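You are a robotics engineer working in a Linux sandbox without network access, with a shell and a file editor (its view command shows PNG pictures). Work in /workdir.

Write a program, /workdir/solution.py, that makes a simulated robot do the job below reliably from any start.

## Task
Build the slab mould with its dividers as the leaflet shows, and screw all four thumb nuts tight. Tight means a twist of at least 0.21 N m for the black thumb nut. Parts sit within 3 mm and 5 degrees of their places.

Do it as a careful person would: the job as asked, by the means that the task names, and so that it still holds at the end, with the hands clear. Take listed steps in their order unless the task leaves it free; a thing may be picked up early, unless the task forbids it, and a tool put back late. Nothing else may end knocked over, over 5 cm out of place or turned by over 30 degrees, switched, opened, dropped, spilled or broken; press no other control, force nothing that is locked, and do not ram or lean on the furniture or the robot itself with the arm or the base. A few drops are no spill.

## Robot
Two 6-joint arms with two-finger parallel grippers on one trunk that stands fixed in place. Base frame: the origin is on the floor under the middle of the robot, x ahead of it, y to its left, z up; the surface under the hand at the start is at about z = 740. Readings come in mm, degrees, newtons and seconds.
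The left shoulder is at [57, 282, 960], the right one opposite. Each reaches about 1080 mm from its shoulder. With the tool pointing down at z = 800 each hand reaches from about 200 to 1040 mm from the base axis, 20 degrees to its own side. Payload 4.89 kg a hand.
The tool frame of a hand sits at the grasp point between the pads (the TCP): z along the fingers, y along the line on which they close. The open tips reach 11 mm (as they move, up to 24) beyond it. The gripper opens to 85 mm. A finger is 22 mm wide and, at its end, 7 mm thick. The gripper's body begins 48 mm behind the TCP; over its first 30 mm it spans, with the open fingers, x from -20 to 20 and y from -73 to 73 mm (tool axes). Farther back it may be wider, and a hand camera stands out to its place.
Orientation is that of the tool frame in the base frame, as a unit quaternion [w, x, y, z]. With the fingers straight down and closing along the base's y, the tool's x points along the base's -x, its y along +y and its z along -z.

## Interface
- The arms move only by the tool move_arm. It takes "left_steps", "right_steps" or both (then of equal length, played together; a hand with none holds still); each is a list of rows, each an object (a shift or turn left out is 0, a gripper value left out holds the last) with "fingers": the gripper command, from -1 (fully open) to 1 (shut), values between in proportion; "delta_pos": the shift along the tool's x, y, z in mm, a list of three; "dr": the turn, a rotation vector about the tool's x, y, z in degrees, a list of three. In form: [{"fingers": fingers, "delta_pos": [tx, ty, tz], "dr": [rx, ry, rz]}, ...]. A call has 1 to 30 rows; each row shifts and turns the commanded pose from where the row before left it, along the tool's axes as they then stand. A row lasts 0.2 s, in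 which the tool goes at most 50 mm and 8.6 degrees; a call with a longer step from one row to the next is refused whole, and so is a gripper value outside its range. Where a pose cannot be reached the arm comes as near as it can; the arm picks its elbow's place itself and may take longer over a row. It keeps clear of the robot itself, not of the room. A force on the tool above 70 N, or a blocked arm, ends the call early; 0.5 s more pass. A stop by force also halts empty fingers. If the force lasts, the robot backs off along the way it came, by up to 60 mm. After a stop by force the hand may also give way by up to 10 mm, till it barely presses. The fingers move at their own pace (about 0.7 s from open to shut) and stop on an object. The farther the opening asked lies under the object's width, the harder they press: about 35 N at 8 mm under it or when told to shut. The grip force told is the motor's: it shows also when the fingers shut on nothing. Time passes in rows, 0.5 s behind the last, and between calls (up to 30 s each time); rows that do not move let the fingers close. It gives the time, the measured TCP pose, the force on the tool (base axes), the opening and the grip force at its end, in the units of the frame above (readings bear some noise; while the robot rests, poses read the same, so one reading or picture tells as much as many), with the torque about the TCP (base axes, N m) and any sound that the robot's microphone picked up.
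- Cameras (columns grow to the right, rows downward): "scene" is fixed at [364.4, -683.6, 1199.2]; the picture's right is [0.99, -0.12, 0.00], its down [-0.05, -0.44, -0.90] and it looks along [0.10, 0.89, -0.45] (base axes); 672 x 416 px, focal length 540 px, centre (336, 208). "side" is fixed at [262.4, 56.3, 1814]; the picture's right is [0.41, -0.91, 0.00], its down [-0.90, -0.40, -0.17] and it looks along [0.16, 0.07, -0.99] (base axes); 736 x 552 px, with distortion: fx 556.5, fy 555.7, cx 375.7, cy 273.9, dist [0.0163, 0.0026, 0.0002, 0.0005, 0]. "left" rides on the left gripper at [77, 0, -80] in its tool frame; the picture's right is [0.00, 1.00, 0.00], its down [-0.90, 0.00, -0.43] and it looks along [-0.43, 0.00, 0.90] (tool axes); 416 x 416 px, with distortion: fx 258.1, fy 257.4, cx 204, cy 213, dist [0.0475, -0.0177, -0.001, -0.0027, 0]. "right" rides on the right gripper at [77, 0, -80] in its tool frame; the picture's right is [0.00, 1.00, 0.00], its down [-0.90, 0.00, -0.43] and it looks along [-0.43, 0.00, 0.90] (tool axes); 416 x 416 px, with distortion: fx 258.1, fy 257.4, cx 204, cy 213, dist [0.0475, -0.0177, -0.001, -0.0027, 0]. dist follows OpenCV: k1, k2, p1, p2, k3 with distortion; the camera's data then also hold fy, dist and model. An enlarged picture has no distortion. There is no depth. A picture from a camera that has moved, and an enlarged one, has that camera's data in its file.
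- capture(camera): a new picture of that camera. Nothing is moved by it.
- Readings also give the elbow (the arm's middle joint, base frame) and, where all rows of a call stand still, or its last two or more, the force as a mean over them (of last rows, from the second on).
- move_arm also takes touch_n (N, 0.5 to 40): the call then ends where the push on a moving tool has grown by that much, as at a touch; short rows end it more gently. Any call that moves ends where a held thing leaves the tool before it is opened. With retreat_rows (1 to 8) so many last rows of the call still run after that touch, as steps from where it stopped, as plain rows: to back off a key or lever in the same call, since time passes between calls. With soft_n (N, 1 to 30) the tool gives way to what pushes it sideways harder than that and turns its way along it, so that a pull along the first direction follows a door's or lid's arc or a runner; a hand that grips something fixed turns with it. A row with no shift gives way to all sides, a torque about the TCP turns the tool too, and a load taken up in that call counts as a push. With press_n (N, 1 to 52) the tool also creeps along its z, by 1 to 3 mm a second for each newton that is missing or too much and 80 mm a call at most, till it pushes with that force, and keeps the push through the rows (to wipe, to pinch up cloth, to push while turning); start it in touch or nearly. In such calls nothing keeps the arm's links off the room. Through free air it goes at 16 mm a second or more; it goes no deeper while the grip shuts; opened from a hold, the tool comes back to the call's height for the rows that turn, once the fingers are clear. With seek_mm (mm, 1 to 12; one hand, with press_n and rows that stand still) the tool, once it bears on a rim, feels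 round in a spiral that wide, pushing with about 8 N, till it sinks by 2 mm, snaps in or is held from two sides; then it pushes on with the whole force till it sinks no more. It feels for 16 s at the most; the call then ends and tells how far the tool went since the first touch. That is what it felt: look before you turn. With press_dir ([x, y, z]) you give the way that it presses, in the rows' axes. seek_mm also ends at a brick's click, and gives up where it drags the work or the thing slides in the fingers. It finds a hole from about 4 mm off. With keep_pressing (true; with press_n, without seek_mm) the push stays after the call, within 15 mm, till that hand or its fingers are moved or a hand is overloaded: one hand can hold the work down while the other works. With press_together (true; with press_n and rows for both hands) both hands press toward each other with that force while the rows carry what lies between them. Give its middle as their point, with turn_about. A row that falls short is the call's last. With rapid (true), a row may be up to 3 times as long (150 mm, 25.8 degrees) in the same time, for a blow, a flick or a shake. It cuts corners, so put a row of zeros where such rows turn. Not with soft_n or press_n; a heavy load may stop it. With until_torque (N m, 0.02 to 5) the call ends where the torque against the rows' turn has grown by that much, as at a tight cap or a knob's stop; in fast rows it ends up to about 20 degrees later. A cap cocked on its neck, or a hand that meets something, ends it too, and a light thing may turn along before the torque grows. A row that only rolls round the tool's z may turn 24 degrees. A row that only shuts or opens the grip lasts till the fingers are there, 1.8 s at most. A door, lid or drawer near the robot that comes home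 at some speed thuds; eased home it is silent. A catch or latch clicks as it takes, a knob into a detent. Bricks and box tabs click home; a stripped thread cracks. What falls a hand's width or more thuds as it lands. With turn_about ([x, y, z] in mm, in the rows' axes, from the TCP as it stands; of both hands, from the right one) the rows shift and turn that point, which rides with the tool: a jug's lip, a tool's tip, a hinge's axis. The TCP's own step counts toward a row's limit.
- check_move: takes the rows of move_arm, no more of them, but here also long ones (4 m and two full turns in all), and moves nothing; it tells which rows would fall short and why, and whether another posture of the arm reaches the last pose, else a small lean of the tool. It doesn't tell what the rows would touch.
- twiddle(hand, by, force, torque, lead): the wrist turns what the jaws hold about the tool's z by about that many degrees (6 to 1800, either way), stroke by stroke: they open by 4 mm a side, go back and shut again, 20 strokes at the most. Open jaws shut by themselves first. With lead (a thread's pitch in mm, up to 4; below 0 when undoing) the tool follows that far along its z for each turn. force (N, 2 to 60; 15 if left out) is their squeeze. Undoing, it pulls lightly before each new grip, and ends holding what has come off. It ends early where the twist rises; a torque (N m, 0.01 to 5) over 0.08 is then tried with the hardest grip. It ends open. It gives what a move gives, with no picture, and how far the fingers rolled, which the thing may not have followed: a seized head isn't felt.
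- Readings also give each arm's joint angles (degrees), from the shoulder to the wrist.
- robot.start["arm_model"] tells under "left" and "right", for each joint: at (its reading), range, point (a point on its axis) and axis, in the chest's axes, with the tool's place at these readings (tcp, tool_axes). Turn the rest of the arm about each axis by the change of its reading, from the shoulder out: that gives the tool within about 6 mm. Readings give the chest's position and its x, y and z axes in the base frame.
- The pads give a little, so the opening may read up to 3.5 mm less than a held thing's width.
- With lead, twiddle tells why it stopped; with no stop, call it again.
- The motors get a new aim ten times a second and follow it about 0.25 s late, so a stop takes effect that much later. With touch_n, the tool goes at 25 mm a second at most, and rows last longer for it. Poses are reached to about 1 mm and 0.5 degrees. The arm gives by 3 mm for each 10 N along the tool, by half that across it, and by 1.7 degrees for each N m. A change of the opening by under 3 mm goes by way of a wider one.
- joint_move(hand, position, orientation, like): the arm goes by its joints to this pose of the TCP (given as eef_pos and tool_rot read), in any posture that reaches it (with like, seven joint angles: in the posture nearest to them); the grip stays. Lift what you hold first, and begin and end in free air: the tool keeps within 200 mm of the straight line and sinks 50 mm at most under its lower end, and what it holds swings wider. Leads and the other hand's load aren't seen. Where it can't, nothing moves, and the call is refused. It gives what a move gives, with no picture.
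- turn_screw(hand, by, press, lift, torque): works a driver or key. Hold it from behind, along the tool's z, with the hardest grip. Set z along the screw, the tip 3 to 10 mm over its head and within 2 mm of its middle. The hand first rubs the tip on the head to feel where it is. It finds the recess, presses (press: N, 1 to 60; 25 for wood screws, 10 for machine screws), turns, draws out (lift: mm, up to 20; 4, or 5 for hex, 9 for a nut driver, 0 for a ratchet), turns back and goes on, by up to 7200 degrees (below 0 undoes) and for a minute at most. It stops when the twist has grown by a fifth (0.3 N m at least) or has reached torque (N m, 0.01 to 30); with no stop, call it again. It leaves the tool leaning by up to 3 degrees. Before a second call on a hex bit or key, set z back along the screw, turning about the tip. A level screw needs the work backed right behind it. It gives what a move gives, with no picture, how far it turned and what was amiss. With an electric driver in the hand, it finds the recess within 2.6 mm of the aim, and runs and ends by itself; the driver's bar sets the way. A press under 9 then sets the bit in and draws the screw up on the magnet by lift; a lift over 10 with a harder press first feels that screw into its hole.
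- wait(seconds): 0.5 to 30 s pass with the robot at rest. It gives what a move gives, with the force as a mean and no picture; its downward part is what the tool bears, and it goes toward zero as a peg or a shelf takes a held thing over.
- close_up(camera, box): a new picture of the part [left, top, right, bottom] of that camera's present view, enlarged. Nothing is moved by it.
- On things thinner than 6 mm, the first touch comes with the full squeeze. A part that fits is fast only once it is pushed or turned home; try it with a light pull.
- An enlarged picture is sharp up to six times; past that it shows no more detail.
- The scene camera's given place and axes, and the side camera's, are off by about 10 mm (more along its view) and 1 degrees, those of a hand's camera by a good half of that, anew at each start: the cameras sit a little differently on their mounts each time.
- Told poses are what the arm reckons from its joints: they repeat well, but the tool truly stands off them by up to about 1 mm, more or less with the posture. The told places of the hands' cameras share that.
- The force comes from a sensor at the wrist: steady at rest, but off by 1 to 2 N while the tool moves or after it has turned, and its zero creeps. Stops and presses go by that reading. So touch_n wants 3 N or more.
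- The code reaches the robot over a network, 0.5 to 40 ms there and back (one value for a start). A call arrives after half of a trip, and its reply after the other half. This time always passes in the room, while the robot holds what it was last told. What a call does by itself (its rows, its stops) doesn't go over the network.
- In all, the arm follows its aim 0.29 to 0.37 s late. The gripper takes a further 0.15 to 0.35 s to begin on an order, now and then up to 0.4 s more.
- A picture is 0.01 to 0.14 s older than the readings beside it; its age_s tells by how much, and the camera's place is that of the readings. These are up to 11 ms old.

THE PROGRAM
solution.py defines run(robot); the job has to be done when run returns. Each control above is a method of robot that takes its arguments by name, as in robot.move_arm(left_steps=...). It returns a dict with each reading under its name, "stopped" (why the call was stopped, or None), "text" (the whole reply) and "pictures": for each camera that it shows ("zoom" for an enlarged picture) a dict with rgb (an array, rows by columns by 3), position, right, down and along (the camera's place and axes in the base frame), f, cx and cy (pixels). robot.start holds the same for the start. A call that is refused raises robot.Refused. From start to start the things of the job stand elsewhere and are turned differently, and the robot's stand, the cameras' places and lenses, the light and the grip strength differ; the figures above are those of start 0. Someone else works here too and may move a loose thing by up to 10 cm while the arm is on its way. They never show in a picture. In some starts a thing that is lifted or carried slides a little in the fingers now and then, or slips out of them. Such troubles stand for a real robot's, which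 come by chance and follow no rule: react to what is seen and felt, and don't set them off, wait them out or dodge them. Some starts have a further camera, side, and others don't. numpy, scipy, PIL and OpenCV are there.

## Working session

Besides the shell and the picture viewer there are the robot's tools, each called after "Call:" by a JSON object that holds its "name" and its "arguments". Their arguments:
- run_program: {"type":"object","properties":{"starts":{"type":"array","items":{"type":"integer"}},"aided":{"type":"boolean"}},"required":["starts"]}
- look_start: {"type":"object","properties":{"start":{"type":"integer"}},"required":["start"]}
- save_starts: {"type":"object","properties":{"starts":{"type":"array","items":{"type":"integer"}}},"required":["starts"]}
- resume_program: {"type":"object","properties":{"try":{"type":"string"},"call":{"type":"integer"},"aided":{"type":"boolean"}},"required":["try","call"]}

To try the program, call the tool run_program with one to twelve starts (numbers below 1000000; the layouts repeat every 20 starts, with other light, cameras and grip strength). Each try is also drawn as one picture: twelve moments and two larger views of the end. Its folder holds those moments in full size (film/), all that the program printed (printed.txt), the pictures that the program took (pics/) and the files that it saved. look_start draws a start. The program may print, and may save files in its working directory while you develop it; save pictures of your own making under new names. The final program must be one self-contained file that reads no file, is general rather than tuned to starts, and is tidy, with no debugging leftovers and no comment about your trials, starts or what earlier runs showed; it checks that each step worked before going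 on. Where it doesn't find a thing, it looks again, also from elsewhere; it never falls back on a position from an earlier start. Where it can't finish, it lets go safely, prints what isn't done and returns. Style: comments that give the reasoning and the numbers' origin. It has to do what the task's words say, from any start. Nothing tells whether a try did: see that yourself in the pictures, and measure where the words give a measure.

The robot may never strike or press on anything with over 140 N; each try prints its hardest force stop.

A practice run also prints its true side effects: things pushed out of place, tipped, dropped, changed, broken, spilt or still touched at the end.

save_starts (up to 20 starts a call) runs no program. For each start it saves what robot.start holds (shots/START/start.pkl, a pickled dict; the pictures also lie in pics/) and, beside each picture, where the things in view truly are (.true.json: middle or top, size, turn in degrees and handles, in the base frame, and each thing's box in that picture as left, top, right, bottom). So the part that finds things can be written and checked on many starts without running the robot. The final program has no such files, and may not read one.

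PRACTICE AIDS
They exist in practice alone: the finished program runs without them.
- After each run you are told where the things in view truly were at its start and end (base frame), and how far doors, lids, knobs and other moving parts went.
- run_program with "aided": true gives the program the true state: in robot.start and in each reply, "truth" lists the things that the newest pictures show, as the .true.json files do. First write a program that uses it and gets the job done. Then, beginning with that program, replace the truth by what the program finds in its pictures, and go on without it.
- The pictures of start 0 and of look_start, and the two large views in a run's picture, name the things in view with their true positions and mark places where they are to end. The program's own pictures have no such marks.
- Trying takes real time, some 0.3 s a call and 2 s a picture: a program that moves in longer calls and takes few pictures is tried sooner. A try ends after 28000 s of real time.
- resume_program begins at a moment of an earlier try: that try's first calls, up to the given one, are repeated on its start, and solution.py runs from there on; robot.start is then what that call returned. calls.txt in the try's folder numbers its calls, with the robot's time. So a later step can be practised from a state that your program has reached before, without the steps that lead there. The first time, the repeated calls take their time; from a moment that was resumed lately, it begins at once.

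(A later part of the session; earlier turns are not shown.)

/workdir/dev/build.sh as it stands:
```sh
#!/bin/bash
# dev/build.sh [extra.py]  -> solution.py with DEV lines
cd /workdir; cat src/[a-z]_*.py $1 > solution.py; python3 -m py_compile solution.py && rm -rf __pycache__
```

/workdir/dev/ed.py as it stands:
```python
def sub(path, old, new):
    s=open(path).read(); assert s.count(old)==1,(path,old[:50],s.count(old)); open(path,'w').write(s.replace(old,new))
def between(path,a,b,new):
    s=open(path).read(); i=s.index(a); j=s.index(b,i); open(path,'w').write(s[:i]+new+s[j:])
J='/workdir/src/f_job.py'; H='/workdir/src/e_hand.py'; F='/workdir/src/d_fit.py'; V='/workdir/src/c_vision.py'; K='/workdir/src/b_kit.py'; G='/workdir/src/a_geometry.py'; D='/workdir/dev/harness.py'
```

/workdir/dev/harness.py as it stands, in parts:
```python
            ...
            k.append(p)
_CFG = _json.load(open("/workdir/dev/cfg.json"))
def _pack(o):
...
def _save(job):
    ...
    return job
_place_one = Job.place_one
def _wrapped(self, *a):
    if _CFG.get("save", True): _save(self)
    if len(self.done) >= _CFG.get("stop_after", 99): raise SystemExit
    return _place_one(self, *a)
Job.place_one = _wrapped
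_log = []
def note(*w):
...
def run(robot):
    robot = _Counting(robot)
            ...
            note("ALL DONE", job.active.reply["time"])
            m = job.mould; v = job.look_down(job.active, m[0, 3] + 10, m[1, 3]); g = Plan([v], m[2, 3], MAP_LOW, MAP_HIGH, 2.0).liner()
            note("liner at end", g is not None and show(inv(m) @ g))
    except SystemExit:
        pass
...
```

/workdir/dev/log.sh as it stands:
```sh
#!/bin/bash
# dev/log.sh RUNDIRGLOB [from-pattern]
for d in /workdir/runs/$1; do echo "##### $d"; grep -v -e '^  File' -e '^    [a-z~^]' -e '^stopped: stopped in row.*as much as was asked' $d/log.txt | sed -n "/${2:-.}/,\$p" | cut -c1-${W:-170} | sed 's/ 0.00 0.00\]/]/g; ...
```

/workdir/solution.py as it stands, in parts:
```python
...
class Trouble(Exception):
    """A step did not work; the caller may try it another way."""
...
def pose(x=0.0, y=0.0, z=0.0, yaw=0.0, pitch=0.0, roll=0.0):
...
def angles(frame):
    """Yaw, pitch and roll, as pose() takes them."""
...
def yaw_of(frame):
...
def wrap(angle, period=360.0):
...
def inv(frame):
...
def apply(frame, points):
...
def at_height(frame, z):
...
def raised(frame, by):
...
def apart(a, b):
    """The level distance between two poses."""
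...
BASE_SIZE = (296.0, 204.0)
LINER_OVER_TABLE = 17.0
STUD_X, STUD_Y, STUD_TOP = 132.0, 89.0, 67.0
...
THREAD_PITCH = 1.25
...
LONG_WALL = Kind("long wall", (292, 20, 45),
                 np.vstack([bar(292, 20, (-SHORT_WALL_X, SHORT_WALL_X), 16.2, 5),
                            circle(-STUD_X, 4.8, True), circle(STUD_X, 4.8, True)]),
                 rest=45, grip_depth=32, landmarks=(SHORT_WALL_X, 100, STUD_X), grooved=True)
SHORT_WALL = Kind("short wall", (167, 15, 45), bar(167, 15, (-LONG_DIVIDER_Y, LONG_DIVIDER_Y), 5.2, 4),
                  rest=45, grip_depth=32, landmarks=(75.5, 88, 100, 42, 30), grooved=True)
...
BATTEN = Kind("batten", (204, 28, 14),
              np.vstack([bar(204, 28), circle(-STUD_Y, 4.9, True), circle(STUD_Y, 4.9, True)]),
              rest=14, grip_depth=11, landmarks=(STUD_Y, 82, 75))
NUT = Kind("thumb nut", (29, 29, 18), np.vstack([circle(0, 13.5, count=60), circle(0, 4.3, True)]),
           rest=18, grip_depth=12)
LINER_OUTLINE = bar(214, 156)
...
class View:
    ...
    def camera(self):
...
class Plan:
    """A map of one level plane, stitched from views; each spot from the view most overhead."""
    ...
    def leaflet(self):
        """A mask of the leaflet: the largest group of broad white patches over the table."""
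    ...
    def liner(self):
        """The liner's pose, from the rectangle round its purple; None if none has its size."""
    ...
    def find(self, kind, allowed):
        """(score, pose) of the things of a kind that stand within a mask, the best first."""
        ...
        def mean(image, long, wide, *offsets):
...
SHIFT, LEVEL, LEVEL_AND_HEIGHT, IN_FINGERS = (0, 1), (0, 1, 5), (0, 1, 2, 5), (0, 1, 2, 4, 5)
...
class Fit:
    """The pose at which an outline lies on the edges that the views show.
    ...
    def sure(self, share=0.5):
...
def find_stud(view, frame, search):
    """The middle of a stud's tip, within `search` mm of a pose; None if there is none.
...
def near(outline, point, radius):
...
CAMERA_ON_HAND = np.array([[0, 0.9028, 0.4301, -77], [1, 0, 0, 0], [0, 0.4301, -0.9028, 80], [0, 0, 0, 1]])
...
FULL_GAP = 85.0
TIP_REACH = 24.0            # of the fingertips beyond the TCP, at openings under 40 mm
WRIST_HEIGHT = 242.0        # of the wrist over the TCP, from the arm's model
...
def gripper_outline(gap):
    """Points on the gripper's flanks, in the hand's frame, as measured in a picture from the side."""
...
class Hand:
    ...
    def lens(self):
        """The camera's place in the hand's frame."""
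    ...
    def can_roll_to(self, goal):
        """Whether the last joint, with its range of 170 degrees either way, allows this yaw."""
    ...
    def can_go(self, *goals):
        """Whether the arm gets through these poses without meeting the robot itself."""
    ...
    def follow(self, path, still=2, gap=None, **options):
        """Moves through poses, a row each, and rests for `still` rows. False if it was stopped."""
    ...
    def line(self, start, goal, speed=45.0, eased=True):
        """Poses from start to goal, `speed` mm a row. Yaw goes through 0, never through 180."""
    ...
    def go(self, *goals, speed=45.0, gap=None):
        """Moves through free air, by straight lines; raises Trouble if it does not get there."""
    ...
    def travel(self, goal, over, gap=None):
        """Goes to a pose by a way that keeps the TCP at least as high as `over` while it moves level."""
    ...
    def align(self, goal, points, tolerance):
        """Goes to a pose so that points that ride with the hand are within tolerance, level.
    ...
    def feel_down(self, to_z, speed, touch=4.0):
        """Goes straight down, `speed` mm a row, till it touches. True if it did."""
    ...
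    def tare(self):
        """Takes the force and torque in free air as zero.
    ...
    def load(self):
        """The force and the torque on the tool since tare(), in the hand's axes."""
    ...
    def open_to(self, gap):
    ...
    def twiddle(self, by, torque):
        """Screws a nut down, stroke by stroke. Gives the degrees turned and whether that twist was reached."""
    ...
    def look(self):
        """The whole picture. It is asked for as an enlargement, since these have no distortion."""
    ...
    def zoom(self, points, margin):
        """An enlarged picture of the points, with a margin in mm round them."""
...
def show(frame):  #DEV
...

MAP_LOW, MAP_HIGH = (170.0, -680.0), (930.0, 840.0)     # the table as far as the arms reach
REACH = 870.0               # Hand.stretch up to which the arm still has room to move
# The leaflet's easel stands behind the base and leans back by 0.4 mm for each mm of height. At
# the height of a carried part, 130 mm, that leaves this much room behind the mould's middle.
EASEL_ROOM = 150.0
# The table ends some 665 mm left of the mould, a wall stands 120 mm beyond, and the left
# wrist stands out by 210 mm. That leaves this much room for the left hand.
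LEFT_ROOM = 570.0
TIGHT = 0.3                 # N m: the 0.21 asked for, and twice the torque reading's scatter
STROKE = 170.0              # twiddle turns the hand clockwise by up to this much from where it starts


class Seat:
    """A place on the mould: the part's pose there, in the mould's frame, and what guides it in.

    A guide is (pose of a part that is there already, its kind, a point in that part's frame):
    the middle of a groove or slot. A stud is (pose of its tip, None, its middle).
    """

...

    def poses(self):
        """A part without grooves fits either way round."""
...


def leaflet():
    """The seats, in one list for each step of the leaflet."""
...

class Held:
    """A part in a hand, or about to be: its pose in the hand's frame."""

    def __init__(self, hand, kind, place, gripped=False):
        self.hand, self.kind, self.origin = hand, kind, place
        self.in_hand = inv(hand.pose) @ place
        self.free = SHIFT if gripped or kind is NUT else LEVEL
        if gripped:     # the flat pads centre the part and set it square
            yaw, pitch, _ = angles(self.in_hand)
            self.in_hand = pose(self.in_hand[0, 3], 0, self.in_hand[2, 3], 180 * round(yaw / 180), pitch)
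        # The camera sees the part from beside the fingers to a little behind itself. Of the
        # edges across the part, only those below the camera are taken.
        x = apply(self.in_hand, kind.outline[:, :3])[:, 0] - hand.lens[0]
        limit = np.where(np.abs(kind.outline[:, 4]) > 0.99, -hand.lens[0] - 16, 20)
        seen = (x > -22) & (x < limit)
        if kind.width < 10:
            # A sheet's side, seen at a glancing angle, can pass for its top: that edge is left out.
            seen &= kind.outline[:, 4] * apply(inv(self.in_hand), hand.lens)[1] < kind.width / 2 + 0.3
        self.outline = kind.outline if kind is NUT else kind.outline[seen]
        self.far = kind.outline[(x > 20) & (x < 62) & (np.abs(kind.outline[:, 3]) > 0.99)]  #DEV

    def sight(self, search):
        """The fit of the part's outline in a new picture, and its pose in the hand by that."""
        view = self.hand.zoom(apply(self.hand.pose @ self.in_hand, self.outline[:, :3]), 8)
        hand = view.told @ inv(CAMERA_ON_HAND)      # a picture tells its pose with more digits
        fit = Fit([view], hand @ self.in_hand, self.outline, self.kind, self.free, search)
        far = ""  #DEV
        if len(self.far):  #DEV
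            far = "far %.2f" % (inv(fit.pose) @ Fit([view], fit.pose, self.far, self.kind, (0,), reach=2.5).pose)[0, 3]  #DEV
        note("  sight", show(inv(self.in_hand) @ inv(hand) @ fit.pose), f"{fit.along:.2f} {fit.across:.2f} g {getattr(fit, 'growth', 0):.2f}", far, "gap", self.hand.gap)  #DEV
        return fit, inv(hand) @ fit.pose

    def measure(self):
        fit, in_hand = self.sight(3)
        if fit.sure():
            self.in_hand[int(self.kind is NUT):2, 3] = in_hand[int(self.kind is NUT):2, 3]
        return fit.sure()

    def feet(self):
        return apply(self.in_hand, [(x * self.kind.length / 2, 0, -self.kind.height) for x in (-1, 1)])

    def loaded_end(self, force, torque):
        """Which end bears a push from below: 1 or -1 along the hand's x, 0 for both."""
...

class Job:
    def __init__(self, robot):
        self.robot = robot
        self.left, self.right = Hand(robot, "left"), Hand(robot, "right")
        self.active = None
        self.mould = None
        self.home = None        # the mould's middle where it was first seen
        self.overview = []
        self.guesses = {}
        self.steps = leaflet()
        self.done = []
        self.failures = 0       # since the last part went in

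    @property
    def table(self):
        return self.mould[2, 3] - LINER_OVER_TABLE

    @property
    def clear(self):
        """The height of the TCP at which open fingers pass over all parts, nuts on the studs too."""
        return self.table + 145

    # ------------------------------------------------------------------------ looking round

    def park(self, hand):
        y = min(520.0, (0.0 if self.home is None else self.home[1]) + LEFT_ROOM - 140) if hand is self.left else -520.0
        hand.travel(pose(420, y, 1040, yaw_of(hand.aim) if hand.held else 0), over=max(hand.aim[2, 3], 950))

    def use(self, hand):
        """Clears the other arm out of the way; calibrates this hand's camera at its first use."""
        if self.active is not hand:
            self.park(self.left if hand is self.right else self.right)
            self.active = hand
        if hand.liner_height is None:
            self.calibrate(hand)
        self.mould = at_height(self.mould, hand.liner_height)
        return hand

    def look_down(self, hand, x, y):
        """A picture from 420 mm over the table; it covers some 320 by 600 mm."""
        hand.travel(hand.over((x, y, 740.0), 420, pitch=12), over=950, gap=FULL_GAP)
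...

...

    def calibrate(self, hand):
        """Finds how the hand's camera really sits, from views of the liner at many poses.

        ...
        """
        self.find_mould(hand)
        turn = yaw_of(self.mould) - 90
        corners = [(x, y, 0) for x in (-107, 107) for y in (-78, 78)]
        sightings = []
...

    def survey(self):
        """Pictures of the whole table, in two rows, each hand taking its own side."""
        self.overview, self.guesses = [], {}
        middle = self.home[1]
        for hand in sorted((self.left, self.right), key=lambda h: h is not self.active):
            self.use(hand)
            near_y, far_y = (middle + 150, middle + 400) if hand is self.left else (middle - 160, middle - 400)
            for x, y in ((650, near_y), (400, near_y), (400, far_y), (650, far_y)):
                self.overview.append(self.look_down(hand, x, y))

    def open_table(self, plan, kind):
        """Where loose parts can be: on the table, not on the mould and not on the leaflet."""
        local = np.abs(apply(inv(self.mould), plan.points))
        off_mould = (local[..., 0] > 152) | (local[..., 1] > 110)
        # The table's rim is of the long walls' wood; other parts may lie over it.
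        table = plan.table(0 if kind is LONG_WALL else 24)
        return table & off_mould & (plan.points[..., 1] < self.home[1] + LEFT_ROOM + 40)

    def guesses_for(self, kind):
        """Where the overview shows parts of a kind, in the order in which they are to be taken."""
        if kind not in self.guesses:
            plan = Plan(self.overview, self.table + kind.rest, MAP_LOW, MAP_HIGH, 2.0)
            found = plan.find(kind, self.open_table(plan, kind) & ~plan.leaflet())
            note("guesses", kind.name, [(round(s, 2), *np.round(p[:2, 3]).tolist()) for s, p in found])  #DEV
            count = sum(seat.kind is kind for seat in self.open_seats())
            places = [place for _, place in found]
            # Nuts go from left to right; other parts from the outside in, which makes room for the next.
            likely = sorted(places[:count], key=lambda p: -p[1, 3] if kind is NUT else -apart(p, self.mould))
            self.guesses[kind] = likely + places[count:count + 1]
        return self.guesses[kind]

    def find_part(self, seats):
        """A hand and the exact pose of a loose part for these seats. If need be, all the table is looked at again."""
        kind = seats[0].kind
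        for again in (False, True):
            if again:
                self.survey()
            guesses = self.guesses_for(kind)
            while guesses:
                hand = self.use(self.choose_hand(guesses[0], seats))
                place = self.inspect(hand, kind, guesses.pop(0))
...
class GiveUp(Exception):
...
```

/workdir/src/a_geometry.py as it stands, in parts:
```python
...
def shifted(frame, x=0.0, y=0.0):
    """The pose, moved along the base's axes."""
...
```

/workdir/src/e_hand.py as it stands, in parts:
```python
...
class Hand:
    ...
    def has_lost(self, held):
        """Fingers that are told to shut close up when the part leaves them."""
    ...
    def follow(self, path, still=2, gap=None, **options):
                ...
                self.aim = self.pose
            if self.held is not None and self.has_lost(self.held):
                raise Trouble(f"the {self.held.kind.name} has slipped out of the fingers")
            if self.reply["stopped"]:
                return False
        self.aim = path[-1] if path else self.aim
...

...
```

```bash
cd /workdir; cat > /tmp/e2.py <<'E'
import sys; sys.path.insert(0,'/workdir/dev')
from ed import *
sub(H,'''            if self.held is not None and self.has_lost(self.held):
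                raise Trouble(f"the {self.held.kind.name} has slipped out of the fingers")
''','''            if self.held is not None and self.has_lost(self.held):
                lost, self.held = self.held, None
                raise Trouble(f"the {lost.kind.name} has slipped out of the fingers")
''')
between(J,'MAP_LOW, MAP_HIGH =','class Seat:','''MAP_LOW, MAP_HIGH = (170.0, -680.0), (930.0, 840.0)     # the table as far as the arms reach
REACH = 870.0               # Hand.stretch up to which the arm still has room to move
CRAMPED = 280.0             # Hand.stretch under which a hand at the table meets the robot itself
# The leaflet's easel stands behind the base: its foot this far from the mould's middle, and
# reaching at most this far to either side. It leans back by 0.4 mm for each mm of height.
EASEL_FOOT, EASEL_SIDE, EASEL_LEAN = 127.0, 290.0, 0.4
EASEL_ROOM = 150.0          # what that leaves, with 30 mm to spare, at the height of a carried part
# The room's walls stand 360 mm behind the mould and 785 mm to its left. The wrist is 80 mm
# thick, and the left one stands out by 210 mm.
BACK_ROOM, LEFT_ROOM = 280.0, 570.0
SLIDE = 7.0                 # allowance for a part that has slid down in the fingers
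SITS_WITHIN = 2.5           # of its height: the 3 mm asked for, less the arm's step
TIGHT = 0.3                 # N m: the 0.21 asked for, and twice the torque reading's scatter
STROKE = 170.0              # twiddle turns the hand clockwise by up to this much from where it starts
ATTEMPTS = 9                # for one part


''')
between(J,'class Held:','    def feet(self)','''class Held:
    """A part in a hand, or under it: its pose in the hand's frame, and where it came from."""

    def __init__(self, hand, kind, place, gripped=False):
        self.hand, self.kind, self.origin = hand, kind, place
        self.in_hand = inv(hand.pose) @ place
        if gripped:     # the flat pads centre the part and set it square
            yaw, pitch, _ = angles(self.in_hand)
            self.in_hand = pose(self.in_hand[0, 3], 0, self.in_hand[2, 3], 180 * round(yaw / 180), pitch)

    def sight(self, free, search):
        """The fit of the part's outline in a new picture, and its pose in the hand by that."""
        hand, outline = self.hand, self.kind.outline
        if self.kind is not NUT:
            # The camera sees the part from beside the fingers to a little behind itself. Of the
            # edges across the part, only those below the camera are taken.
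            x = apply(self.in_hand, outline[:, :3])[:, 0] - hand.lens[0]
            seen = (x > -22) & (x < np.where(np.abs(outline[:, 4]) > 0.99, -hand.lens[0] - 16, 20))
            if self.kind.width < 10:
                # A sheet's side, seen at a glancing angle, can pass for its top: that edge is left out.
                seen &= outline[:, 4] * apply(inv(self.in_hand), hand.lens)[1] < self.kind.width / 2 + 0.3
            outline = outline[seen]
        view = hand.zoom(apply(hand.pose @ self.in_hand, outline[:, :3]), 8)
        frame = view.told @ inv(CAMERA_ON_HAND)     # a picture tells the hand's pose with more digits
        fit = Fit([view], frame @ self.in_hand, outline, self.kind, free, search)
        note("  sight", show(inv(self.in_hand) @ inv(frame) @ fit.pose), f"{fit.along:.2f} {fit.across:.2f} g {getattr(fit, 'growth', 0):.2f}", "gap", hand.gap)  #DEV
        return fit, inv(frame) @ fit.pose

    def is_gripped(self):
        """Checks the grip by the opening and by eye, and takes the part's place between the pads from that."""
        if not self.kind.width - 3.5 < self.hand.gap < self.kind.width + 2:
            return False
        fit, in_hand = self.sight(SHIFT, 3)
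        self.in_hand[1, 3] = in_hand[1, 3]
        return fit.across > 0.5

''')
between(J,'class Job:','    def calibrate(','''class Job:
    def __init__(self, robot):
        self.robot = robot
        self.left, self.right = Hand(robot, "left"), Hand(robot, "right")
        self.active = None
        self.mould = None
        self.home = None        # the mould's middle where it was first seen; the room is reckoned from it
        self.overview = []
        self.guesses = {}       # for each kind, where loose parts were seen
        self.steps = leaflet()
        self.done = []

    @property
    def table(self):
        return 740.0 if self.mould is None else self.mould[2, 3] - LINER_OVER_TABLE

    @property
    def clear(self):
        """The height of the TCP at which open fingers pass over all parts, nuts on the studs too."""
        return self.table + 145

    def open_seats(self):
        return [seat for step in self.steps for seat in step if seat not in self.done]

    # ------------------------------------------------------------------------ getting about

    def other(self, hand):
        return self.left if hand is self.right else self.right

    def park(self, hand):
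        y = min(520.0, (0.0 if self.home is None else self.home[1]) + LEFT_ROOM - 140) if hand is self.left else -520.0
        hand.travel(pose(420, y, 1040, yaw_of(hand.aim) if hand.held else 0), over=max(hand.aim[2, 3], 950))

    def use(self, hand):
        """Clears the other arm out of the way; calibrates this hand's camera at its first use."""
        if self.active is not hand:
            self.park(self.other(hand))
            self.active = hand
        if hand.liner_height is None:
            self.calibrate(hand)
        self.mould = at_height(self.mould, hand.liner_height)
        return hand

    def carry_height(self, held):
        """The TCP's height at which the part's foot passes 30 mm over the nuts on the studs."""
        return self.table + 130 + held.kind.height - held.in_hand[2, 3]

    def move(self, hand, goal, gap=None):
        """Takes a hand, and what it holds, over all parts to a pose, keeping in front of the easel."""
        over = self.carry_height(hand.held) if hand.held else self.clear
        ends = hand.held.feet() if hand.held else np.array([(0, y, 0) for y in (-50, 50)])
        limit = self.home[0] + EASEL_ROOM
        stops = []
        if abs(yaw_of(goal) - yaw_of(hand.aim)) > 25:
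            x, y, z = hand.aim[:3, 3]
            x = min(x, limit - np.linalg.norm(ends[:, :2], axis=1).max())
            stops = [pose(x, y, z, yaw_of(end)) for end in (hand.aim, goal)]
        if abs(goal[1, 3] - hand.aim[1, 3]) > 60:
            for end in [goal] if stops else [hand.aim, goal]:
                excess = apply(end, ends)[:, 0].max() - limit
                stops += [shifted(end, -excess)] if excess > 0 else []
        for stop in stops:
            hand.travel(at_height(stop, max(stop[2, 3], over)), over)
        hand.travel(goal, over, gap)

    def within_room(self, goal):
        """A viewing pose, drawn in as far as it takes to keep the hand off the easel and the walls."""
        x, y, z = goal[:3, 3] - (*self.home, self.table)
        excess = apply(goal, [0, 0, WRIST_HEIGHT])[0] - self.home[0] - BACK_ROOM
        if abs(y) < EASEL_SIDE + 80:
            excess = max(excess, x + 45 - EASEL_FOOT - EASEL_LEAN * z)
        return shifted(goal, -max(excess, 0), -max(y + 50 - LEFT_ROOM, 0))

    # ------------------------------------------------------------------------ looking round

    def look_down(self, hand, x, y):
        """A picture from 420 mm over the table, above the easel; it covers some 320 by 600 mm."""
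        goal = hand.over((x, y, self.table), 420, pitch=12)
        hand.travel(goal if self.home is None else self.within_room(goal), over=self.table + 210, gap=FULL_GAP)
        return hand.look()

    def find_mould(self, hand):
        """Finds the liner from high up, looking where it was last and then all over the table."""
        spots = [(540, 90), (420, -60), (420, 300), (660, 300), (660, -60)]
        if self.mould is not None:
            spots.insert(0, (self.mould[0, 3] + 10, self.mould[1, 3]))
        for x, y in spots:
            x = min(x, hand.axis[0] + math.sqrt(max(740 ** 2 - (y - hand.axis[1]) ** 2, 300 ** 2)))
            view = self.look_down(hand, x, y)
            guess = Plan([view], self.table + LINER_OVER_TABLE, MAP_LOW, MAP_HIGH, 2.0).liner()
            if guess is not None:
                fit = Fit([view], guess, LINER_OUTLINE, "liner", LEVEL, search=8, reach=5)
                note("mould", fit)  #DEV
                self.mould = fit.pose if fit.sure() else guess
                self.home = self.mould[:2, 3] if self.home is None else self.home
                return
        raise Trouble("the mould base is not to be seen")

''')
sub(J,'''        self.find_mould(hand)
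        turn = yaw_of(self.mould) - 90
''','''        hand.mount = np.eye(4)
        self.find_mould(hand)
        turn = yaw_of(self.mould) - 90
''')
s=open(J).read(); i=s.index('    def survey(self):')
s=s[:i]+'''    def survey(self):
        """Pictures of the whole table, in two rows, each hand taking its own side."""
        views = []
        for hand in (self.right, self.left) if self.active is self.right else (self.left, self.right):
            self.use(hand)
            near_y, far_y = self.home[1] + np.array((150, 400) if hand is self.left else (-160, -400))
            for x, y in ((650, near_y), (400, near_y), (400, far_y), (650, far_y)):
                views.append(self.look_down(hand, x, y))
        self.overview, self.guesses = views, {}

    def on_liner(self, kind, points):
        """Whether points lie where a wall may stand on the liner, between the seats of the walls."""
        local = np.abs(apply(inv(self.mould), points))
        return kind.grooved & (local[..., 0] < kind.length / 2 + 18) & (local[..., 1] < 70)

    def at_rest(self, kind, place):
        """The pose, at the height at which a loose part's top is at that spot."""
        return at_height(place, self.table + kind.rest + LINER_OVER_TABLE * self.on_liner(kind, place[:3, 3]))

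    def loose_parts(self, plan, kind, allowed=True):
        """(score, pose) of the parts of a kind that a plan shows, other than those fitted; the best first."""
        local = np.abs(apply(inv(self.mould), plan.points))
        off_mould = (local[..., 0] > BASE_SIZE[0] / 2 + 4) | (local[..., 1] > BASE_SIZE[1] / 2 + 8)
        # The table's rim is of the long walls' wood; other parts may lie over it.
        table = plan.table(0 if kind is LONG_WALL else 24)
        found = []
        for score, place in plan.find(kind, (table & off_mould | self.on_liner(kind, plan.points)) & allowed):
            behind, aside = place[:2, 3] - self.home
            on_easel = behind > EASEL_FOOT and abs(aside) < 170
            if behind < BACK_ROOM and abs(aside) < LEFT_ROOM + 30 and not on_easel:
                found.append((score, place))
        return found

    def guesses_for(self, kind):
        """Where the overview shows parts of a kind, in the order in which they are to be taken."""
        if kind not in self.guesses:
            plan = Plan(self.overview, self.table + kind.rest, MAP_LOW, MAP_HIGH, 2.0)
            found = self.loose_parts(plan, kind, ~plan.leaflet())
            note("guesses", kind.name, [(round(s, 2), *np.round(p[:2, 3]).tolist()) for s, p in found])  #DEV
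            count = sum(seat.kind is kind for seat in self.open_seats())
            places = [place for _, place in found]
            # Nuts go from left to right; other parts from the outside in, which makes room for the next.
            likely = sorted(places[:count], key=lambda p: -p[1, 3] if kind is NUT else -apart(p, self.mould))
            self.guesses[kind] = likely + places[count:count + 1]
        return self.guesses[kind]

    def find_part(self, seats, hand=None):
        """A hand and the exact pose of a loose part for these seats; that pose becomes the first guess.

        If no guess holds, all the table is looked at again.
        """
        kind = seats[0].kind
        for again in (False, True):
            if again or not self.overview:
                self.survey()
            guesses = self.guesses_for(kind)
            while guesses:
                place = self.inspect(self.use(hand or self.choose_hand(guesses[0], seats)), kind, guesses.pop(0))
                if place is not None:
                    guesses.insert(0, place)
                    return self.active, place
        raise Trouble(f"no loose {kind.name} is to be seen")

    def inspect(self, hand, kind, guess):
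        """Looks straight down on a part. Its exact pose, or None if none stands thereabouts."""
        height = {LONG_WALL: 290, NUT: 210}.get(kind, 250)
        for _ in range(3):
            guess = self.at_rest(kind, guess)
            yaw, pitch = (0, 0) if kind is NUT else (wrap(yaw_of(guess), 180), 18)
            goal = hand.over(guess[:3, 3], height, yaw, pitch)
            if hand.stretch(goal) > REACH - 30:
                goal = hand.over(guess[:3, 3], height, yaw, 0, ahead=0.35 * height)
            self.move(hand, self.within_room(goal), gap=FULL_GAP)
            plan = Plan([hand.look()], guess[2, 3], guess[:2, 3] - 260, guess[:2, 3] + 260, 1.5)
            found = [(score - apart(place, guess) / 150, place) for score, place in self.loose_parts(plan, kind)
                     if score > 0.35]
            if not found:
                return None
            place = self.at_rest(kind, max(found, key=lambda item: item[0])[1])
            note("inspect", kind.name, show(guess), "->", show(place))  #DEV
            if apart(place, guess) < 15 and (kind is NUT or abs(wrap(yaw_of(place) - yaw, 180)) < 8):
                break
            guess = place
        if kind is NUT:
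            views, free = [hand.zoom(place[:3, 3], 25)], SHIFT
        else:
            halves = [[(0, 0, 0), (x * kind.length / 2, 0, 0)] for x in (-1, 1)]
            views, free = [hand.zoom(apply(place, half), kind.width / 2 + 8) for half in halves], LEVEL_AND_HEIGHT
        fits = [Fit(views, place @ pose(yaw=turn), kind.outline, kind, free, search=5)
                for turn in ((0, 180) if kind.grooved else (0,))]
        note("  fits", *fits)  #DEV
        best = max(fits, key=lambda fit: fit.along + fit.across)
        return self.at_rest(kind, best.pose) if best.sure() else None

    # ------------------------------------------------------------------------ picking up

    def choose_hand(self, guess, seats):
        """The hand that has to stretch least for a part and the nearest of its seats."""
        def stretch(hand):
            if hand.stretch(guess) < CRAMPED:
                return REACH
            return max(hand.stretch(guess), min(hand.stretch(self.mould @ seat.place) for seat in seats))

        # A change of hands takes time, so the one at work goes on while it has room to spare.
        if stretch(self.active) < REACH - 90:
            return self.active
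        return min((self.left, self.right), key=stretch)

    def room(self, grip, gap):
        """How far the gripper, at a pose and opening, stays from the mould as it stands by now."""
        points = apply(inv(self.mould) @ grip, gripper_outline(gap))
        boxes = [(np.eye(4), BASE_SIZE)] + [(seat.place, (seat.kind.length, seat.kind.width)) for seat in self.done]
        boxes += [(pose(x * STUD_X, y * STUD_Y, STUD_TOP), (8, 8)) for x in (-1, 1) for y in (-1, 1)]
        room = math.inf
        for top, size in boxes:
            local = apply(inv(top), points)
            outside = np.maximum(np.abs(local[local[:, 2] < 1.5, :2]) - np.array(size) / 2, 0)
            room = np.linalg.norm(outside, axis=1).min(initial=room)
        return room

    def ways(self, hand, kind, place, seats):
        """The ways to take a part to a seat, as (the hand's pose on the part, seat, the part's pose in it).

        The best come first: those that grip the middle, where the part's weight cannot turn it
        in the fingers, and that roll the wrist least.
        """
        z = TIP_REACH - kind.grip_depth
        if kind is NUT:
            grips = [pose(0, 0, z, yaw) for yaw in (0, 45, -45, 90, -90)]
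        else:
            # A short wall may stand so near the mould that its middle cannot be reached. These
            # shifts keep an end or a groove under the camera.
            shifts = (0, -11, -23, 35, 47) if kind is SHORT_WALL else (0,)
            grips = [pose(yaw=turn) @ pose(shift, 0, z) for shift in shifts for turn in (0, 180)]
        ways = []
        for grip, (order, seat) in itertools.product(grips, enumerate(seats)):
            # A nut goes on its stud with the hand wound back by half a stroke, whatever its grip.
            wound_back = pose(*apply(self.mould, seat.place[:3, 3]), STROKE / 2 - yaw_of(grip))
            for target in [inv(self.mould) @ wound_back] if kind is NUT else seat.poses():
                ends = place @ grip, self.mould @ target @ grip
                if all(hand.can_roll_to(end) and hand.stretch(end) < REACH and self.room(end, kind.opening) > 3
                       for end in ends):
                    cost = 30 * abs(grip[0, 3]) + 100 * order + sum(abs(yaw_of(end)) for end in ends)
                    ways.append((cost, (grip, seat, target)))
        return [way for _, way in sorted(ways, key=lambda item: item[0])]

    def choose_way(self, hand, kind, place, seats, skip=0):
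        """The best way that the arm can really go, after passing over `skip` of them; or None."""
        ways = self.ways(hand, kind, place, seats)
        skip %= max(len(ways), 1)
        for grip, seat, target in ways[skip:] + ways[:skip]:
            ends = place @ grip, self.mould @ target @ grip
            if hand.can_go(*[stop for end in ends for stop in (raised(end, 120), end, raised(end, 120))]):
                return grip, seat, target
        return None

    def draw_away(self, hand, batten):
        """Slides a batten 22 mm away from the mould, with the fingertips on its top."""
        note("== draw away")  #DEV
        away = -np.sign(apply(inv(batten), self.mould[:3, 3])[1]) * batten[:2, 1]
        self.move(hand, pose(*batten[:2, 3], self.clear, wrap(yaw_of(batten) + 90, 180)), gap=40)
        hand.feel_down(batten[2, 3] + TIP_REACH + 8, 5, touch=8)
        if hand.feel_down(batten[2, 3] + TIP_REACH - 6, 1.5) and hand.pose[2, 3] < batten[2, 3] + TIP_REACH + 3:
            pressed = raised(hand.aim, -3)      # some 6 N
            hand.follow([pressed] + hand.line(pressed, shifted(pressed, *22 * away), speed=4))
        hand.go(raised(hand.aim, 20))

    def stand_on_liner(self, hand, kind, place):
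        """Stands a wall on the liner, along the mould; gives its pose there."""
        note("== flip")  #DEV
        way = self.choose_way(hand, kind, place, [Seat("liner", kind, pose(0, 0, kind.height, yaw)) for yaw in (0, 180)])
        if way is None:
            raise Trouble(f"neither hand finds a way to take the {kind.name}")
        grip, _, target = way
        return self.set_down(self.pick(hand, kind, place, grip), self.mould @ target)

    def pick(self, hand, kind, place, grip):
        """Comes down to a part, makes sure that it is still there, and takes it."""
        lookout = raised(place @ grip @ pose(min(0, -kind.landmark - hand.lens[0])), kind.grip_depth + 12)
        self.move(hand, at_height(lookout, self.clear), gap=kind.opening)
        if hand.feel(lookout, 5, touch=8):
            raise Trouble(f"the hand met something on its way to the {kind.name}")
        hand.go(lookout)
        fit, _ = Held(hand, kind, place).sight(SHIFT if kind is NUT else LEVEL, 5)
        if not fit.sure() or kind is NUT and apart(fit.pose, place) > 2:
            raise Trouble(f"the {kind.name} is no longer where it was seen")
        # A nut is now seen at a slant, less exactly than before.
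        return self.grasp(hand, kind, place if kind is NUT else fit.pose, grip)

    def grasp(self, hand, kind, place, grip):
        """Grips the part that is just under the hand, and lifts it."""
        goal = place @ grip
        above = raised(goal, kind.grip_depth + 12)
        hand.go(above)
        hand.align(above, np.array([[-30, 0, -TIP_REACH], [30, 0, -TIP_REACH]]), 0.5)
        if hand.feel_down(goal[2, 3], 4, touch=6):
            raise Trouble(f"the fingers met something on their way to the {kind.name}")
        hand.open_to(0)
        held = Held(hand, kind, place, gripped=True)
        if not held.is_gripped():
            hand.open_to(kind.opening)
            raise Trouble(f"the fingers missed the {kind.name}")
        note("  in hand", show(held.in_hand))  #DEV
        hand.held = held
        self.lift(held)
        return held

    def lift(self, held):
        """Slowly while the part may still rub on what it stands in, then up to the height for carrying."""
        hand = held.hand
        if not hand.follow(hand.line(hand.aim, raised(hand.aim, 24), 6, eased=False), still=0):
            raise Trouble(f"lifting the {held.kind.name} was stopped: {hand.reply['stopped']}")
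        hand.go(at_height(hand.aim, self.carry_height(held)), speed=30)

    def release(self, held):
        hand = held.hand
        hand.open_to(held.kind.opening)
        hand.held = None
        hand.go(raised(hand.aim, held.kind.grip_depth + 10), speed=15)

    def set_down(self, held, place):
        """Stands the held part on a place, by feel, and lets go; gives its pose there."""
        hand = held.hand
        goal = place @ inv(held.in_hand)
        self.move(hand, at_height(goal, self.carry_height(held)))
        if not hand.feel(raised(goal, 30), 5, touch=6):
            hand.align(raised(goal, 30), held.feet(), 0.4)
        hand.feel_down(goal[2, 3] - 4, 2.0)
        standing = hand.pose @ held.in_hand
        self.release(held)
        return pose(*standing[:2, 3], place[2, 3], yaw_of(standing))

    # ------------------------------------------------------------------------ fitting in

    def sight_guides(self, held, seat, target, search):
        """Corrects the mould's pose by a seat's guides, as the holding hand's camera sees them.

        False if one of them is not within `search` mm of where it should be.
        """
        hand = held.hand
        level = self.mould @ target @ inv(held.in_hand)
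        yaw = yaw_of(level)
        heading = pose(*level[:3, 3], yaw)
        # The held part hides a strip below the camera, so the hand stands off toward the middle.
        side = 1 if apply(inv(heading), self.mould[:3, 3])[1] < 0 else -1
        aside = 0 if held.kind is NUT else side * (22 + 1.3 * held.kind.width)
        expected, seen = [], []
        for frame, kind, point in seat.guides:
            frame = self.mould @ frame
            spot = apply(frame, point)
            height = self.carry_height(held) + 85 - spot[2]
            # As nearly from above as the arm's reach and the easel allow.
            least = 0 if held.kind is NUT else np.clip(apply(inv(heading), spot)[0] + 77, 10, 0.25 * height)
            for ahead in np.arange(least, 0.6 * height, 5):
                goal = hand.over(spot, height, yaw, 0, ahead, aside)
                if hand.stretch(goal) < REACH and apply(goal, held.feet())[:, 0].max() < self.home[0] + EASEL_ROOM:
                    break
            self.move(hand, goal)
            view = hand.zoom(spot, 20 + search)
            if kind is None:
                found = find_stud(view, frame, search)
            else:
                fit = Fit([view], frame, near(kind.outline, point, 22), kind, SHIFT, search)
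                note("  guide", fit)  #DEV
                found = apply(fit.pose, point) if fit.sure(0.4) else None
            if found is None:
                return False
            note("  guide off", np.round((found - spot) @ heading[:3, :3], 2))  #DEV
            expected.append(spot)
            seen.append(found)
        expected, seen = np.array(expected), np.array(seen)
        turn = 0.0
        if len(seen) == 2:
            (ex, ey, _), (sx, sy, _) = expected[1] - expected[0], seen[1] - seen[0]
            turn = wrap(math.degrees(math.atan2(sy, sx) - math.atan2(ey, ex)))
            note("  span", round(math.hypot(sx, sy) - math.hypot(ex, ey), 2), "turn", round(turn, 2))  #DEV
            if abs(math.hypot(sx, sy) - math.hypot(ex, ey)) > 3:    # more than the parts' play
                return False
        self.mould = pose(*seen.mean(axis=0), turn) @ pose(*-expected.mean(axis=0)) @ self.mould
        return True

    def locate_seat(self, held, seat, target):
        """Where the held part has to go."""
        if not self.sight_guides(held, seat, target, 5.5):
            # Someone may have moved the mould. The free hand has the better view of it.
            before = self.mould
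            self.find_mould(self.use(self.other(held.hand)))
            moved = apart(before, self.mould) > 10 or abs(wrap(yaw_of(before) - yaw_of(self.mould))) > 4
            note("  refound", moved, show(inv(before) @ self.mould))  #DEV
            self.mould = self.mould if moved else before
            self.use(held.hand)
            # If it has not been moved, feeling for the seat will do even without its guides.
            if not self.sight_guides(held, seat, target, 12) and moved:
                raise Trouble(f"the seat of the {seat.name} is not to be seen")
        return self.mould @ target

    def line_up(self, held, seat, goal):
        """Holds the part exactly over its seat, clear of the highest ledge, and takes the load there as zero."""
        hand, start = held.hand, raised(goal, seat.ledges[0] + SLIDE + 5)
        self.move(hand, start)
        hand.tare()
        hand.align(start, held.feet(), 0.35)
        hand.tare()

    def insert(self, held, seat, place):
        """Lowers the part into its seat by feel. True if it went all the way."""
        hand, ledges = held.hand, list(seat.ledges)
        goal = place @ inv(held.in_hand)
        self.line_up(held, seat, goal)
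        aim = at_height(goal, hand.aim[2, 3])
        caught_at, caught_end, search, push = math.inf, 0, None, 0.0
        seated = min(SLIDE + 2, ledges[-1] - 3)
        for _ in range(90):
            force, torque = hand.load()
            height = hand.pose[2, 3] - goal[2, 3]
            note("  down", show(inv(goal) @ hand.pose), np.round(force, 1), np.round(torque, 2))  #DEV
            # A push at one end shows in the torque as well. The readings scatter by 0.5 N, and a
            # batten tips in the fingers at 2.4 N, so a light push counts if it is read twice.
            before, push = push, max(force[2], (force[2] + 2000 * abs(torque[1]) / held.kind.length) / 2)
            caught = push > 2.2 or min(push, before) > 1.2
            if caught and height < seated:
                return True
            if max(np.linalg.norm(force[:2]), abs(torque[2]) / 0.1) > (3.0 if caught else 1.4):
                # It rubs: give way by what the arm's springiness has stored.
                aim = aim @ pose(*np.clip(0.3 * force[:2], -0.9, 0.9), 0, np.clip(1.7 * torque[2], -0.4, 0.4))
            elif caught:
                end = held.loaded_end(force, torque)
                if height < caught_at - 2.5 or end not in (0, caught_end):
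                    caught_at, caught_end, search = height, end, held.search(aim, force, end)
                    note("  search", end)  #DEV
                # It slides on the ledge under a light push, and sinks where it fits.
                z = aim[2, 3] + (push > 4.5)
                if (aim := next(search, None)) is None:
                    return False
                aim = at_height(aim, z)
            elif any(-4 < height - ledge < SLIDE + 6 for ledge in ledges):
                # Near a ledge it goes step by step, since a touch on the move pushes too hard.
                aim = raised(aim, -1 if push > 1.2 else -2)
            else:
                stop = max([ledge + SLIDE + 3 for ledge in ledges if ledge < height] + [-5])
                touched = hand.feel_down(goal[2, 3] + stop, 2.5, 5)
                aim, height = hand.aim, hand.pose[2, 3] - goal[2, 3]
                if stop < 0 and height < seated:
                    note("  seated", touched, show(inv(goal) @ hand.pose))  #DEV
                    return True
                if touched:
                    ledges.append(height)
            hand.follow([aim], still=3)
        return False

    def press_home(self, hand, kind, place):
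        """Presses on the middle of a part's top with one fingertip; gives how high that stands over its seat."""
        hand.open_to(0)
        above = pose(*place[:2, 3], hand.aim[2, 3], yaw_of(hand.aim)) @ pose(0, 3.5)    # a tip is 7 mm thick
        hand.go(above)
        hand.feel_down(place[2, 3] + TIP_REACH - 6, 1.5, touch=8)
        high = hand.pose[2, 3] - TIP_REACH - place[2, 3]
        note("  placed", round(high, 2))  #DEV
        hand.go(above, gap=kind.opening)
        return high

    def fit_part(self, held, grip, seat, target):
        """Puts the held part into its seat, and makes sure that it sits."""
        hand, kind, origin = held.hand, held.kind, held.origin
        for _ in range(2):
            place = self.locate_seat(held, seat, target)
            if not self.insert(held, seat, place):
                self.lift(held)
                continue
            self.release(held)
            high = self.press_home(hand, kind, place)
            if abs(high) < SITS_WITHIN:
                return
            if high < 0:
                raise GiveUp(f"the {seat.name} is not in its seat")
            held = self.grasp(hand, kind, raised(place, high), grip)
            held.origin = origin
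        raise Trouble(f"the {seat.name} does not go in")

    def fit_nut(self, held, seat, target):
        """Sets the held nut on its stud and turns it down till it is tight."""
        hand, thread = held.hand, seat.ledges[0] - 1    # the stud's chamfer enters without turning
        goal = self.locate_seat(held, seat, target) @ inv(held.in_hand)
        self.line_up(held, seat, goal)
        touched = hand.feel_down(goal[2, 3] + 2, 1.0)
        note("  nut down", touched, show(inv(goal) @ hand.pose))  #DEV
        if not touched or not -3 < hand.pose[2, 3] - goal[2, 3] - thread < SLIDE + 1:
            raise Trouble(f"the {seat.name} does not meet its stud")
        hand.held, sunk = None, 0.0
        # Two strokes start the thread; then the fingers take hold at their full depth again.
        for by in [2 * STROKE] + [1800] * 7:
            rolled, tight = hand.twiddle(by, TIGHT)
            sunk += THREAD_PITCH * rolled / 360
            note("  twiddled", rolled, tight, show(inv(goal) @ hand.pose), "gap", hand.gap)  #DEV
            if hand.gap < NUT.width:
                break
            if tight and sunk > thread - 2:
                hand.go(raised(hand.aim, NUT.grip_depth + 10), speed=15)
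                return
            hand.go(raised(goal, max(thread - sunk, 0)))
        raise GiveUp(f"the {seat.name} does not run down its thread and come tight")

    # ------------------------------------------------------------------------ the order of work

    def attempt(self, seats, number):
        """Tries to fill one of the seats. False if it only made a part ready for the next attempt."""
        kind = seats[0].kind
        skip = number // 2      # what has failed twice is not tried a third time in the same way
        hand, place = self.find_part(seats)
        way = self.choose_way(hand, kind, place, seats, skip)
        if way is None and self.ways(self.other(hand), kind, place, seats):
            hand, place = self.find_part(seats, self.other(hand))
            way = self.choose_way(hand, kind, place, seats, skip)
        if way is None:
            if kind is BATTEN:      # it lies too near the mould for the fingers
                self.draw_away(hand, place)
            elif kind.grooved:      # the wrist cannot turn its grooves inward in one go
                self.guesses[kind][0] = self.stand_on_liner(hand, kind, place)
            else:
                self.guesses[kind].pop(0)
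                raise Trouble(f"neither hand finds a way to take the {kind.name}")
            return False
        grip, seat, target = way
        note("==", seat.name, hand.side, "t", hand.reply["time"], "grip", show(grip))  #DEV
        held = self.pick(hand, kind, place, grip)
        if kind is NUT:
            self.fit_nut(held, seat, target)
        else:
            self.fit_part(held, grip, seat, target)
        self.guesses[kind].pop(0)
        self.done.append(seat)
        return True

    def free_hands(self):
        """Puts back what a hand still holds, and raises the hands clear."""
        for hand in (self.left, self.right):
            if hand.held is not None:
                self.lift(hand.held)
                self.set_down(hand.held, self.use(hand).held.origin)
            if hand.aim[2, 3] < self.clear - 2:
                hand.go(at_height(hand.aim, self.clear), speed=20)

    def fill(self, seats):
        for number in range(ATTEMPTS):
            try:
                self.free_hands()
                if self.attempt(seats, number):
                    return
            except (Trouble, self.robot.Refused) as trouble:
                print("Trying again:", trouble)
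                note("!! failure:", trouble)  #DEV
        raise GiveUp(f"no {seats[0].kind.name} went in at {ATTEMPTS} attempts")

    def work(self):
        for step in self.steps:
            while seats := [seat for seat in step if seat not in self.done]:
                self.fill(seats)
        self.free_hands()
        self.park(self.active)

    def let_go(self):
        """Ends with empty hands: a part that cannot be put back is lowered till it bears on something."""
        try:
            self.free_hands()
        except (Trouble, self.robot.Refused):
            for hand in (self.left, self.right):
                if hand.held is not None:
                    held, hand.held = hand.held, None
                    hand.feel_down(self.table + TIP_REACH + 2, 3)
                    hand.open_to(held.kind.opening)
                    hand.follow(hand.line(hand.aim, at_height(hand.aim, self.clear), 20))


def run(robot):
    job = Job(robot)
    try:
        job.work()
    except (Trouble, GiveUp, robot.Refused) as reason:
        print("Stopped:", reason)
    finally:
        job.let_go()
        left_over = [seat.name for seat in job.open_seats()]
        print("Not done: " + ", ".join(left_over) if left_over else "The mould is built and its four nuts are tight.")
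'''
open(J,'w').write(s)
sub(D,'''_place_one = Job.place_one
def _wrapped(self, *a):
    if _CFG.get("save", True): _save(self)
    if len(self.done) >= _CFG.get("stop_after", 99): raise SystemExit
    return _place_one(self, *a)
Job.place_one = _wrapped''','''_attempt = Job.attempt
def _wrapped(self, *a):
    if _CFG.get("save", True) and self.overview: _save(self)
    if len(self.done) >= _CFG.get("stop_after", 99): raise SystemExit
    return _attempt(self, *a)
Job.attempt = _wrapped''')
between(D,'            m = job.mould; v = job.look_down','    except SystemExit','')
E
python3 /tmp/e2.py; dev/build.sh dev/harness.py; python3 -m pyflakes solution.py 2>/dev/null | head; tail -22 dev/harness.py
```

```text
    if _CFG.get("save", True) and self.overview: _save(self)
    if len(self.done) >= _CFG.get("stop_after", 99): raise SystemExit
    return _attempt(self, *a)
Job.attempt = _wrapped
_log = []
def note(*w):
    _log.append(" ".join(str(x) for x in w)); open("log.txt", "a").write(_log[-1] + "\n")
def run(robot):
    robot = _Counting(robot)
    try:
        job = _load(robot) if robot.start["time"] > 1 else Job(robot)
        _job.append(job)
        if _CFG.get("skip"): job.steps = [s for s in job.steps if not any(w in s[0].name for w in _CFG["skip"])]
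        if _CFG.get("exec"):
            exec(open(_CFG["exec"]).read(), dict(globals(), job=job, robot=robot))
        else:
            job.work()
            note("ALL DONE", job.active.reply["time"])
    except SystemExit:
        pass
    except Exception:
        note(traceback.format_exc()); print(traceback.format_exc()[-250:])
```

```bash
cd /workdir; python3 - <<'E'
import sys; sys.path.insert(0,'/workdir/dev')
from ed import *
sub(J,'''                self.lift(hand.held)
                self.set_down(hand.held, self.use(hand).held.origin)
''','''                self.use(hand)
                self.lift(hand.held)
                self.set_down(hand.held, hand.held.origin)
''')
E
dev/build.sh dev/harness.py; grep -h "  span" runs/020_*/log.txt | awk '{print $2}' | sort -n | sed -n '1,3p;$p' | tr '\n' ' '; grep -h "  span" runs/020_*/log.txt | awk '{print $2}' | sort -n | tail -4; ls runs/021_start9 | head -20; head -5 runs/021_start9/log.txt; sed -n '812,822p' runs/020_start9/calls.txt | cut -c1-150
```

```text
-1.28 -1.02 -0.96 1.28 0.9
1.13
1.14
1.28
calls.txt
film
film.png
log.txt
pics
printed.txt
solution.py
-570 ['---pp', '---pp', 'yyypp', 'yyypp', 'yyypp']
-520 ['---.p', '---pp', '---pp', 'yyypp', 'yyypp']
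-470 ['---.p', '---.p', '---pp', '---pp', 'yyypp']
-420 ['---.p', '---.p', '---pp', '---pp', 'yyypp']
-370 ['---.p', '---.p', '---pp', '---pp', 'yyypp']
812 1391.6 s move_arm
813 1393.8 s move_arm
814 1461.2 s twiddle
815 1467.9 s move_arm
816 1469.2 s move_arm
817 1544.3 s twiddle
818 1546.4 s move_arm
819 1549.9 s move_arm
820 1549.9 s close_up
821 1550.0 s close_up
822 1550.1 s close_up
```

Call:
{"name": "resume_program", "arguments": {"try": "020_start9", "call": 818, "aided": true}}

```text
start 9: the program ran to its end; ended at 1752 s after 37 calls; force stops 0; side effects: none; picture: runs/023_start9/film.png
truly, at the start (base frame, mm): mould base middle [560.0, -21.0, 782.0], turned -89.0 degrees; long mould wall middle [519.0, 428.0, 762.0], turned 179.0 degrees; short mould wall middle [603.0, 369.0, 762.0], turned 100.0 degrees; long divider middle [548.0, -404.0, 783.0], turned 0.0 degrees; dark batten middle [376.0, 39.0, 747.0], turned 0.0 degrees; long mould wall middle [562.0, 273.0, 762.0], turned -161.0 degrees; short mould wall middle [497.0, 174.0, 762.0], turned -94.0 degrees; long divider middle [548.0, -440.0, 783.0], turned 0.0 degrees; dark batten middle [303.0, 55.0, 747.0], turned 8.0 degrees; short divider middle [548.0, -260.0, 783.0], turned 0.0 degrees; short divider middle [548.0, -296.0, 783.0], turned 0.0 degrees; short divider middle [548.0, -332.0, 783.0], turned 0.0 degrees; short divider middle [548.0, -368.0, 783.0], turned 0.0 degrees; black thumb nut middle [372.0, -123.0, 749.0], turned -70.0 degrees; black thumb nut middle [427.0, -234.0, 749.0], turned 27.0 degrees; black thumb nut middle [314.0, -164.0, 749.0], turned 164.0 degrees
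truly, at the end (base frame, mm): mould base middle [559.0, -22.0, 782.0], turned -89.0 degrees; long mould wall middle [648.0, -20.0, 779.0], turned 91.0 degrees; short mould wall middle [561.0, -138.0, 779.0], turned 91.0 degrees; long divider middle [531.0, -23.0, 788.0], turned -89.0 degrees; dark batten middle [556.0, 110.0, 809.0], turned -89.0 degrees; long mould wall middle [470.0, -24.0, 779.0], turned -89.0 degrees; short mould wall middle [556.0, 93.0, 779.0], turned -89.0 degrees; long divider middle [585.0, -22.0, 788.0], turned -89.0 degrees; dark batten middle [561.0, -154.0, 809.0], turned 91.0 degrees; short divider middle [557.0, 44.0, 788.0], turned 1.0 degrees; short divider middle [558.0, -1.0, 788.0], turned 1.0 degrees; short divider middle [559.0, -45.0, 788.0], turned 1.0 degrees; short divider middle [560.0, -88.0, 788.0], turned 1.0 degrees; black thumb nut middle [645.0, 112.0, 825.0], turned 20.0 degrees; black thumb nut middle [650.0, -152.0, 825.0], turned 113.0 degrees; black thumb nut middle [467.0, 109.0, 825.0], turned -9.0 degrees
```

```bash
cd /workdir; dev/log.sh 023_start9 | tail -40
```

```text
##### /workdir/runs/023_start9
resuming /workdir/runs/020_start9/state_818.pkl
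#### saved at call 820 done 15 t 1549.4
!!TRUE new place mould base [559.0, -21.0, 782.0] yaw -89.0 tilt 0 call 823 t 1559.3
inspect thumb nut [316.00 -370.00 758.12 | 0.00] -> [315.50 -370.50 758.12 | 0.00]
  fits [315.97 -369.85 758.12 | 0.00] al 0.81 ac 0.75 g -0.01
== near right thumb nut left t 1559.3 grip [0.00 0.00 12.00 | 0.00]
missed by [-1.17 1.25 0.58 | -0.11 0.11 -0.11]
  sight [0.26 0.67 0.00 | 0.00 0.00 -0.00] 0.94 0.73 g -0.01 gap 36.5
  align 0 0.48
  sight [0.32 -0.07 0.00 | 0.00] 0.81 1.00 g -0.01 gap 29.3
  in hand [0.10 -0.07 -11.88 | 0.00 -0.11 0.00]
   stud score 0.83 contrast 1.00 spread 4.1
  guide off [-0.17  0.69  0.  ]
  align 0 0.27
  nut down True [0.12 -0.19 7.50 | 0.06 -0.04 -0.08]
  twiddled 340.0 False [-0.28 -0.12 6.30 | -160.21 0.13 -0.12] gap 43.9
  twiddled 1180.0 False [-0.20 0.19 2.80 | 79.60 -0.47 -0.05] gap 44.4
  twiddled 585.0 True [-0.21 0.39 0.30 | 145.93 0.10 -0.06] gap 43.7
ALL DONE 1751.8
```

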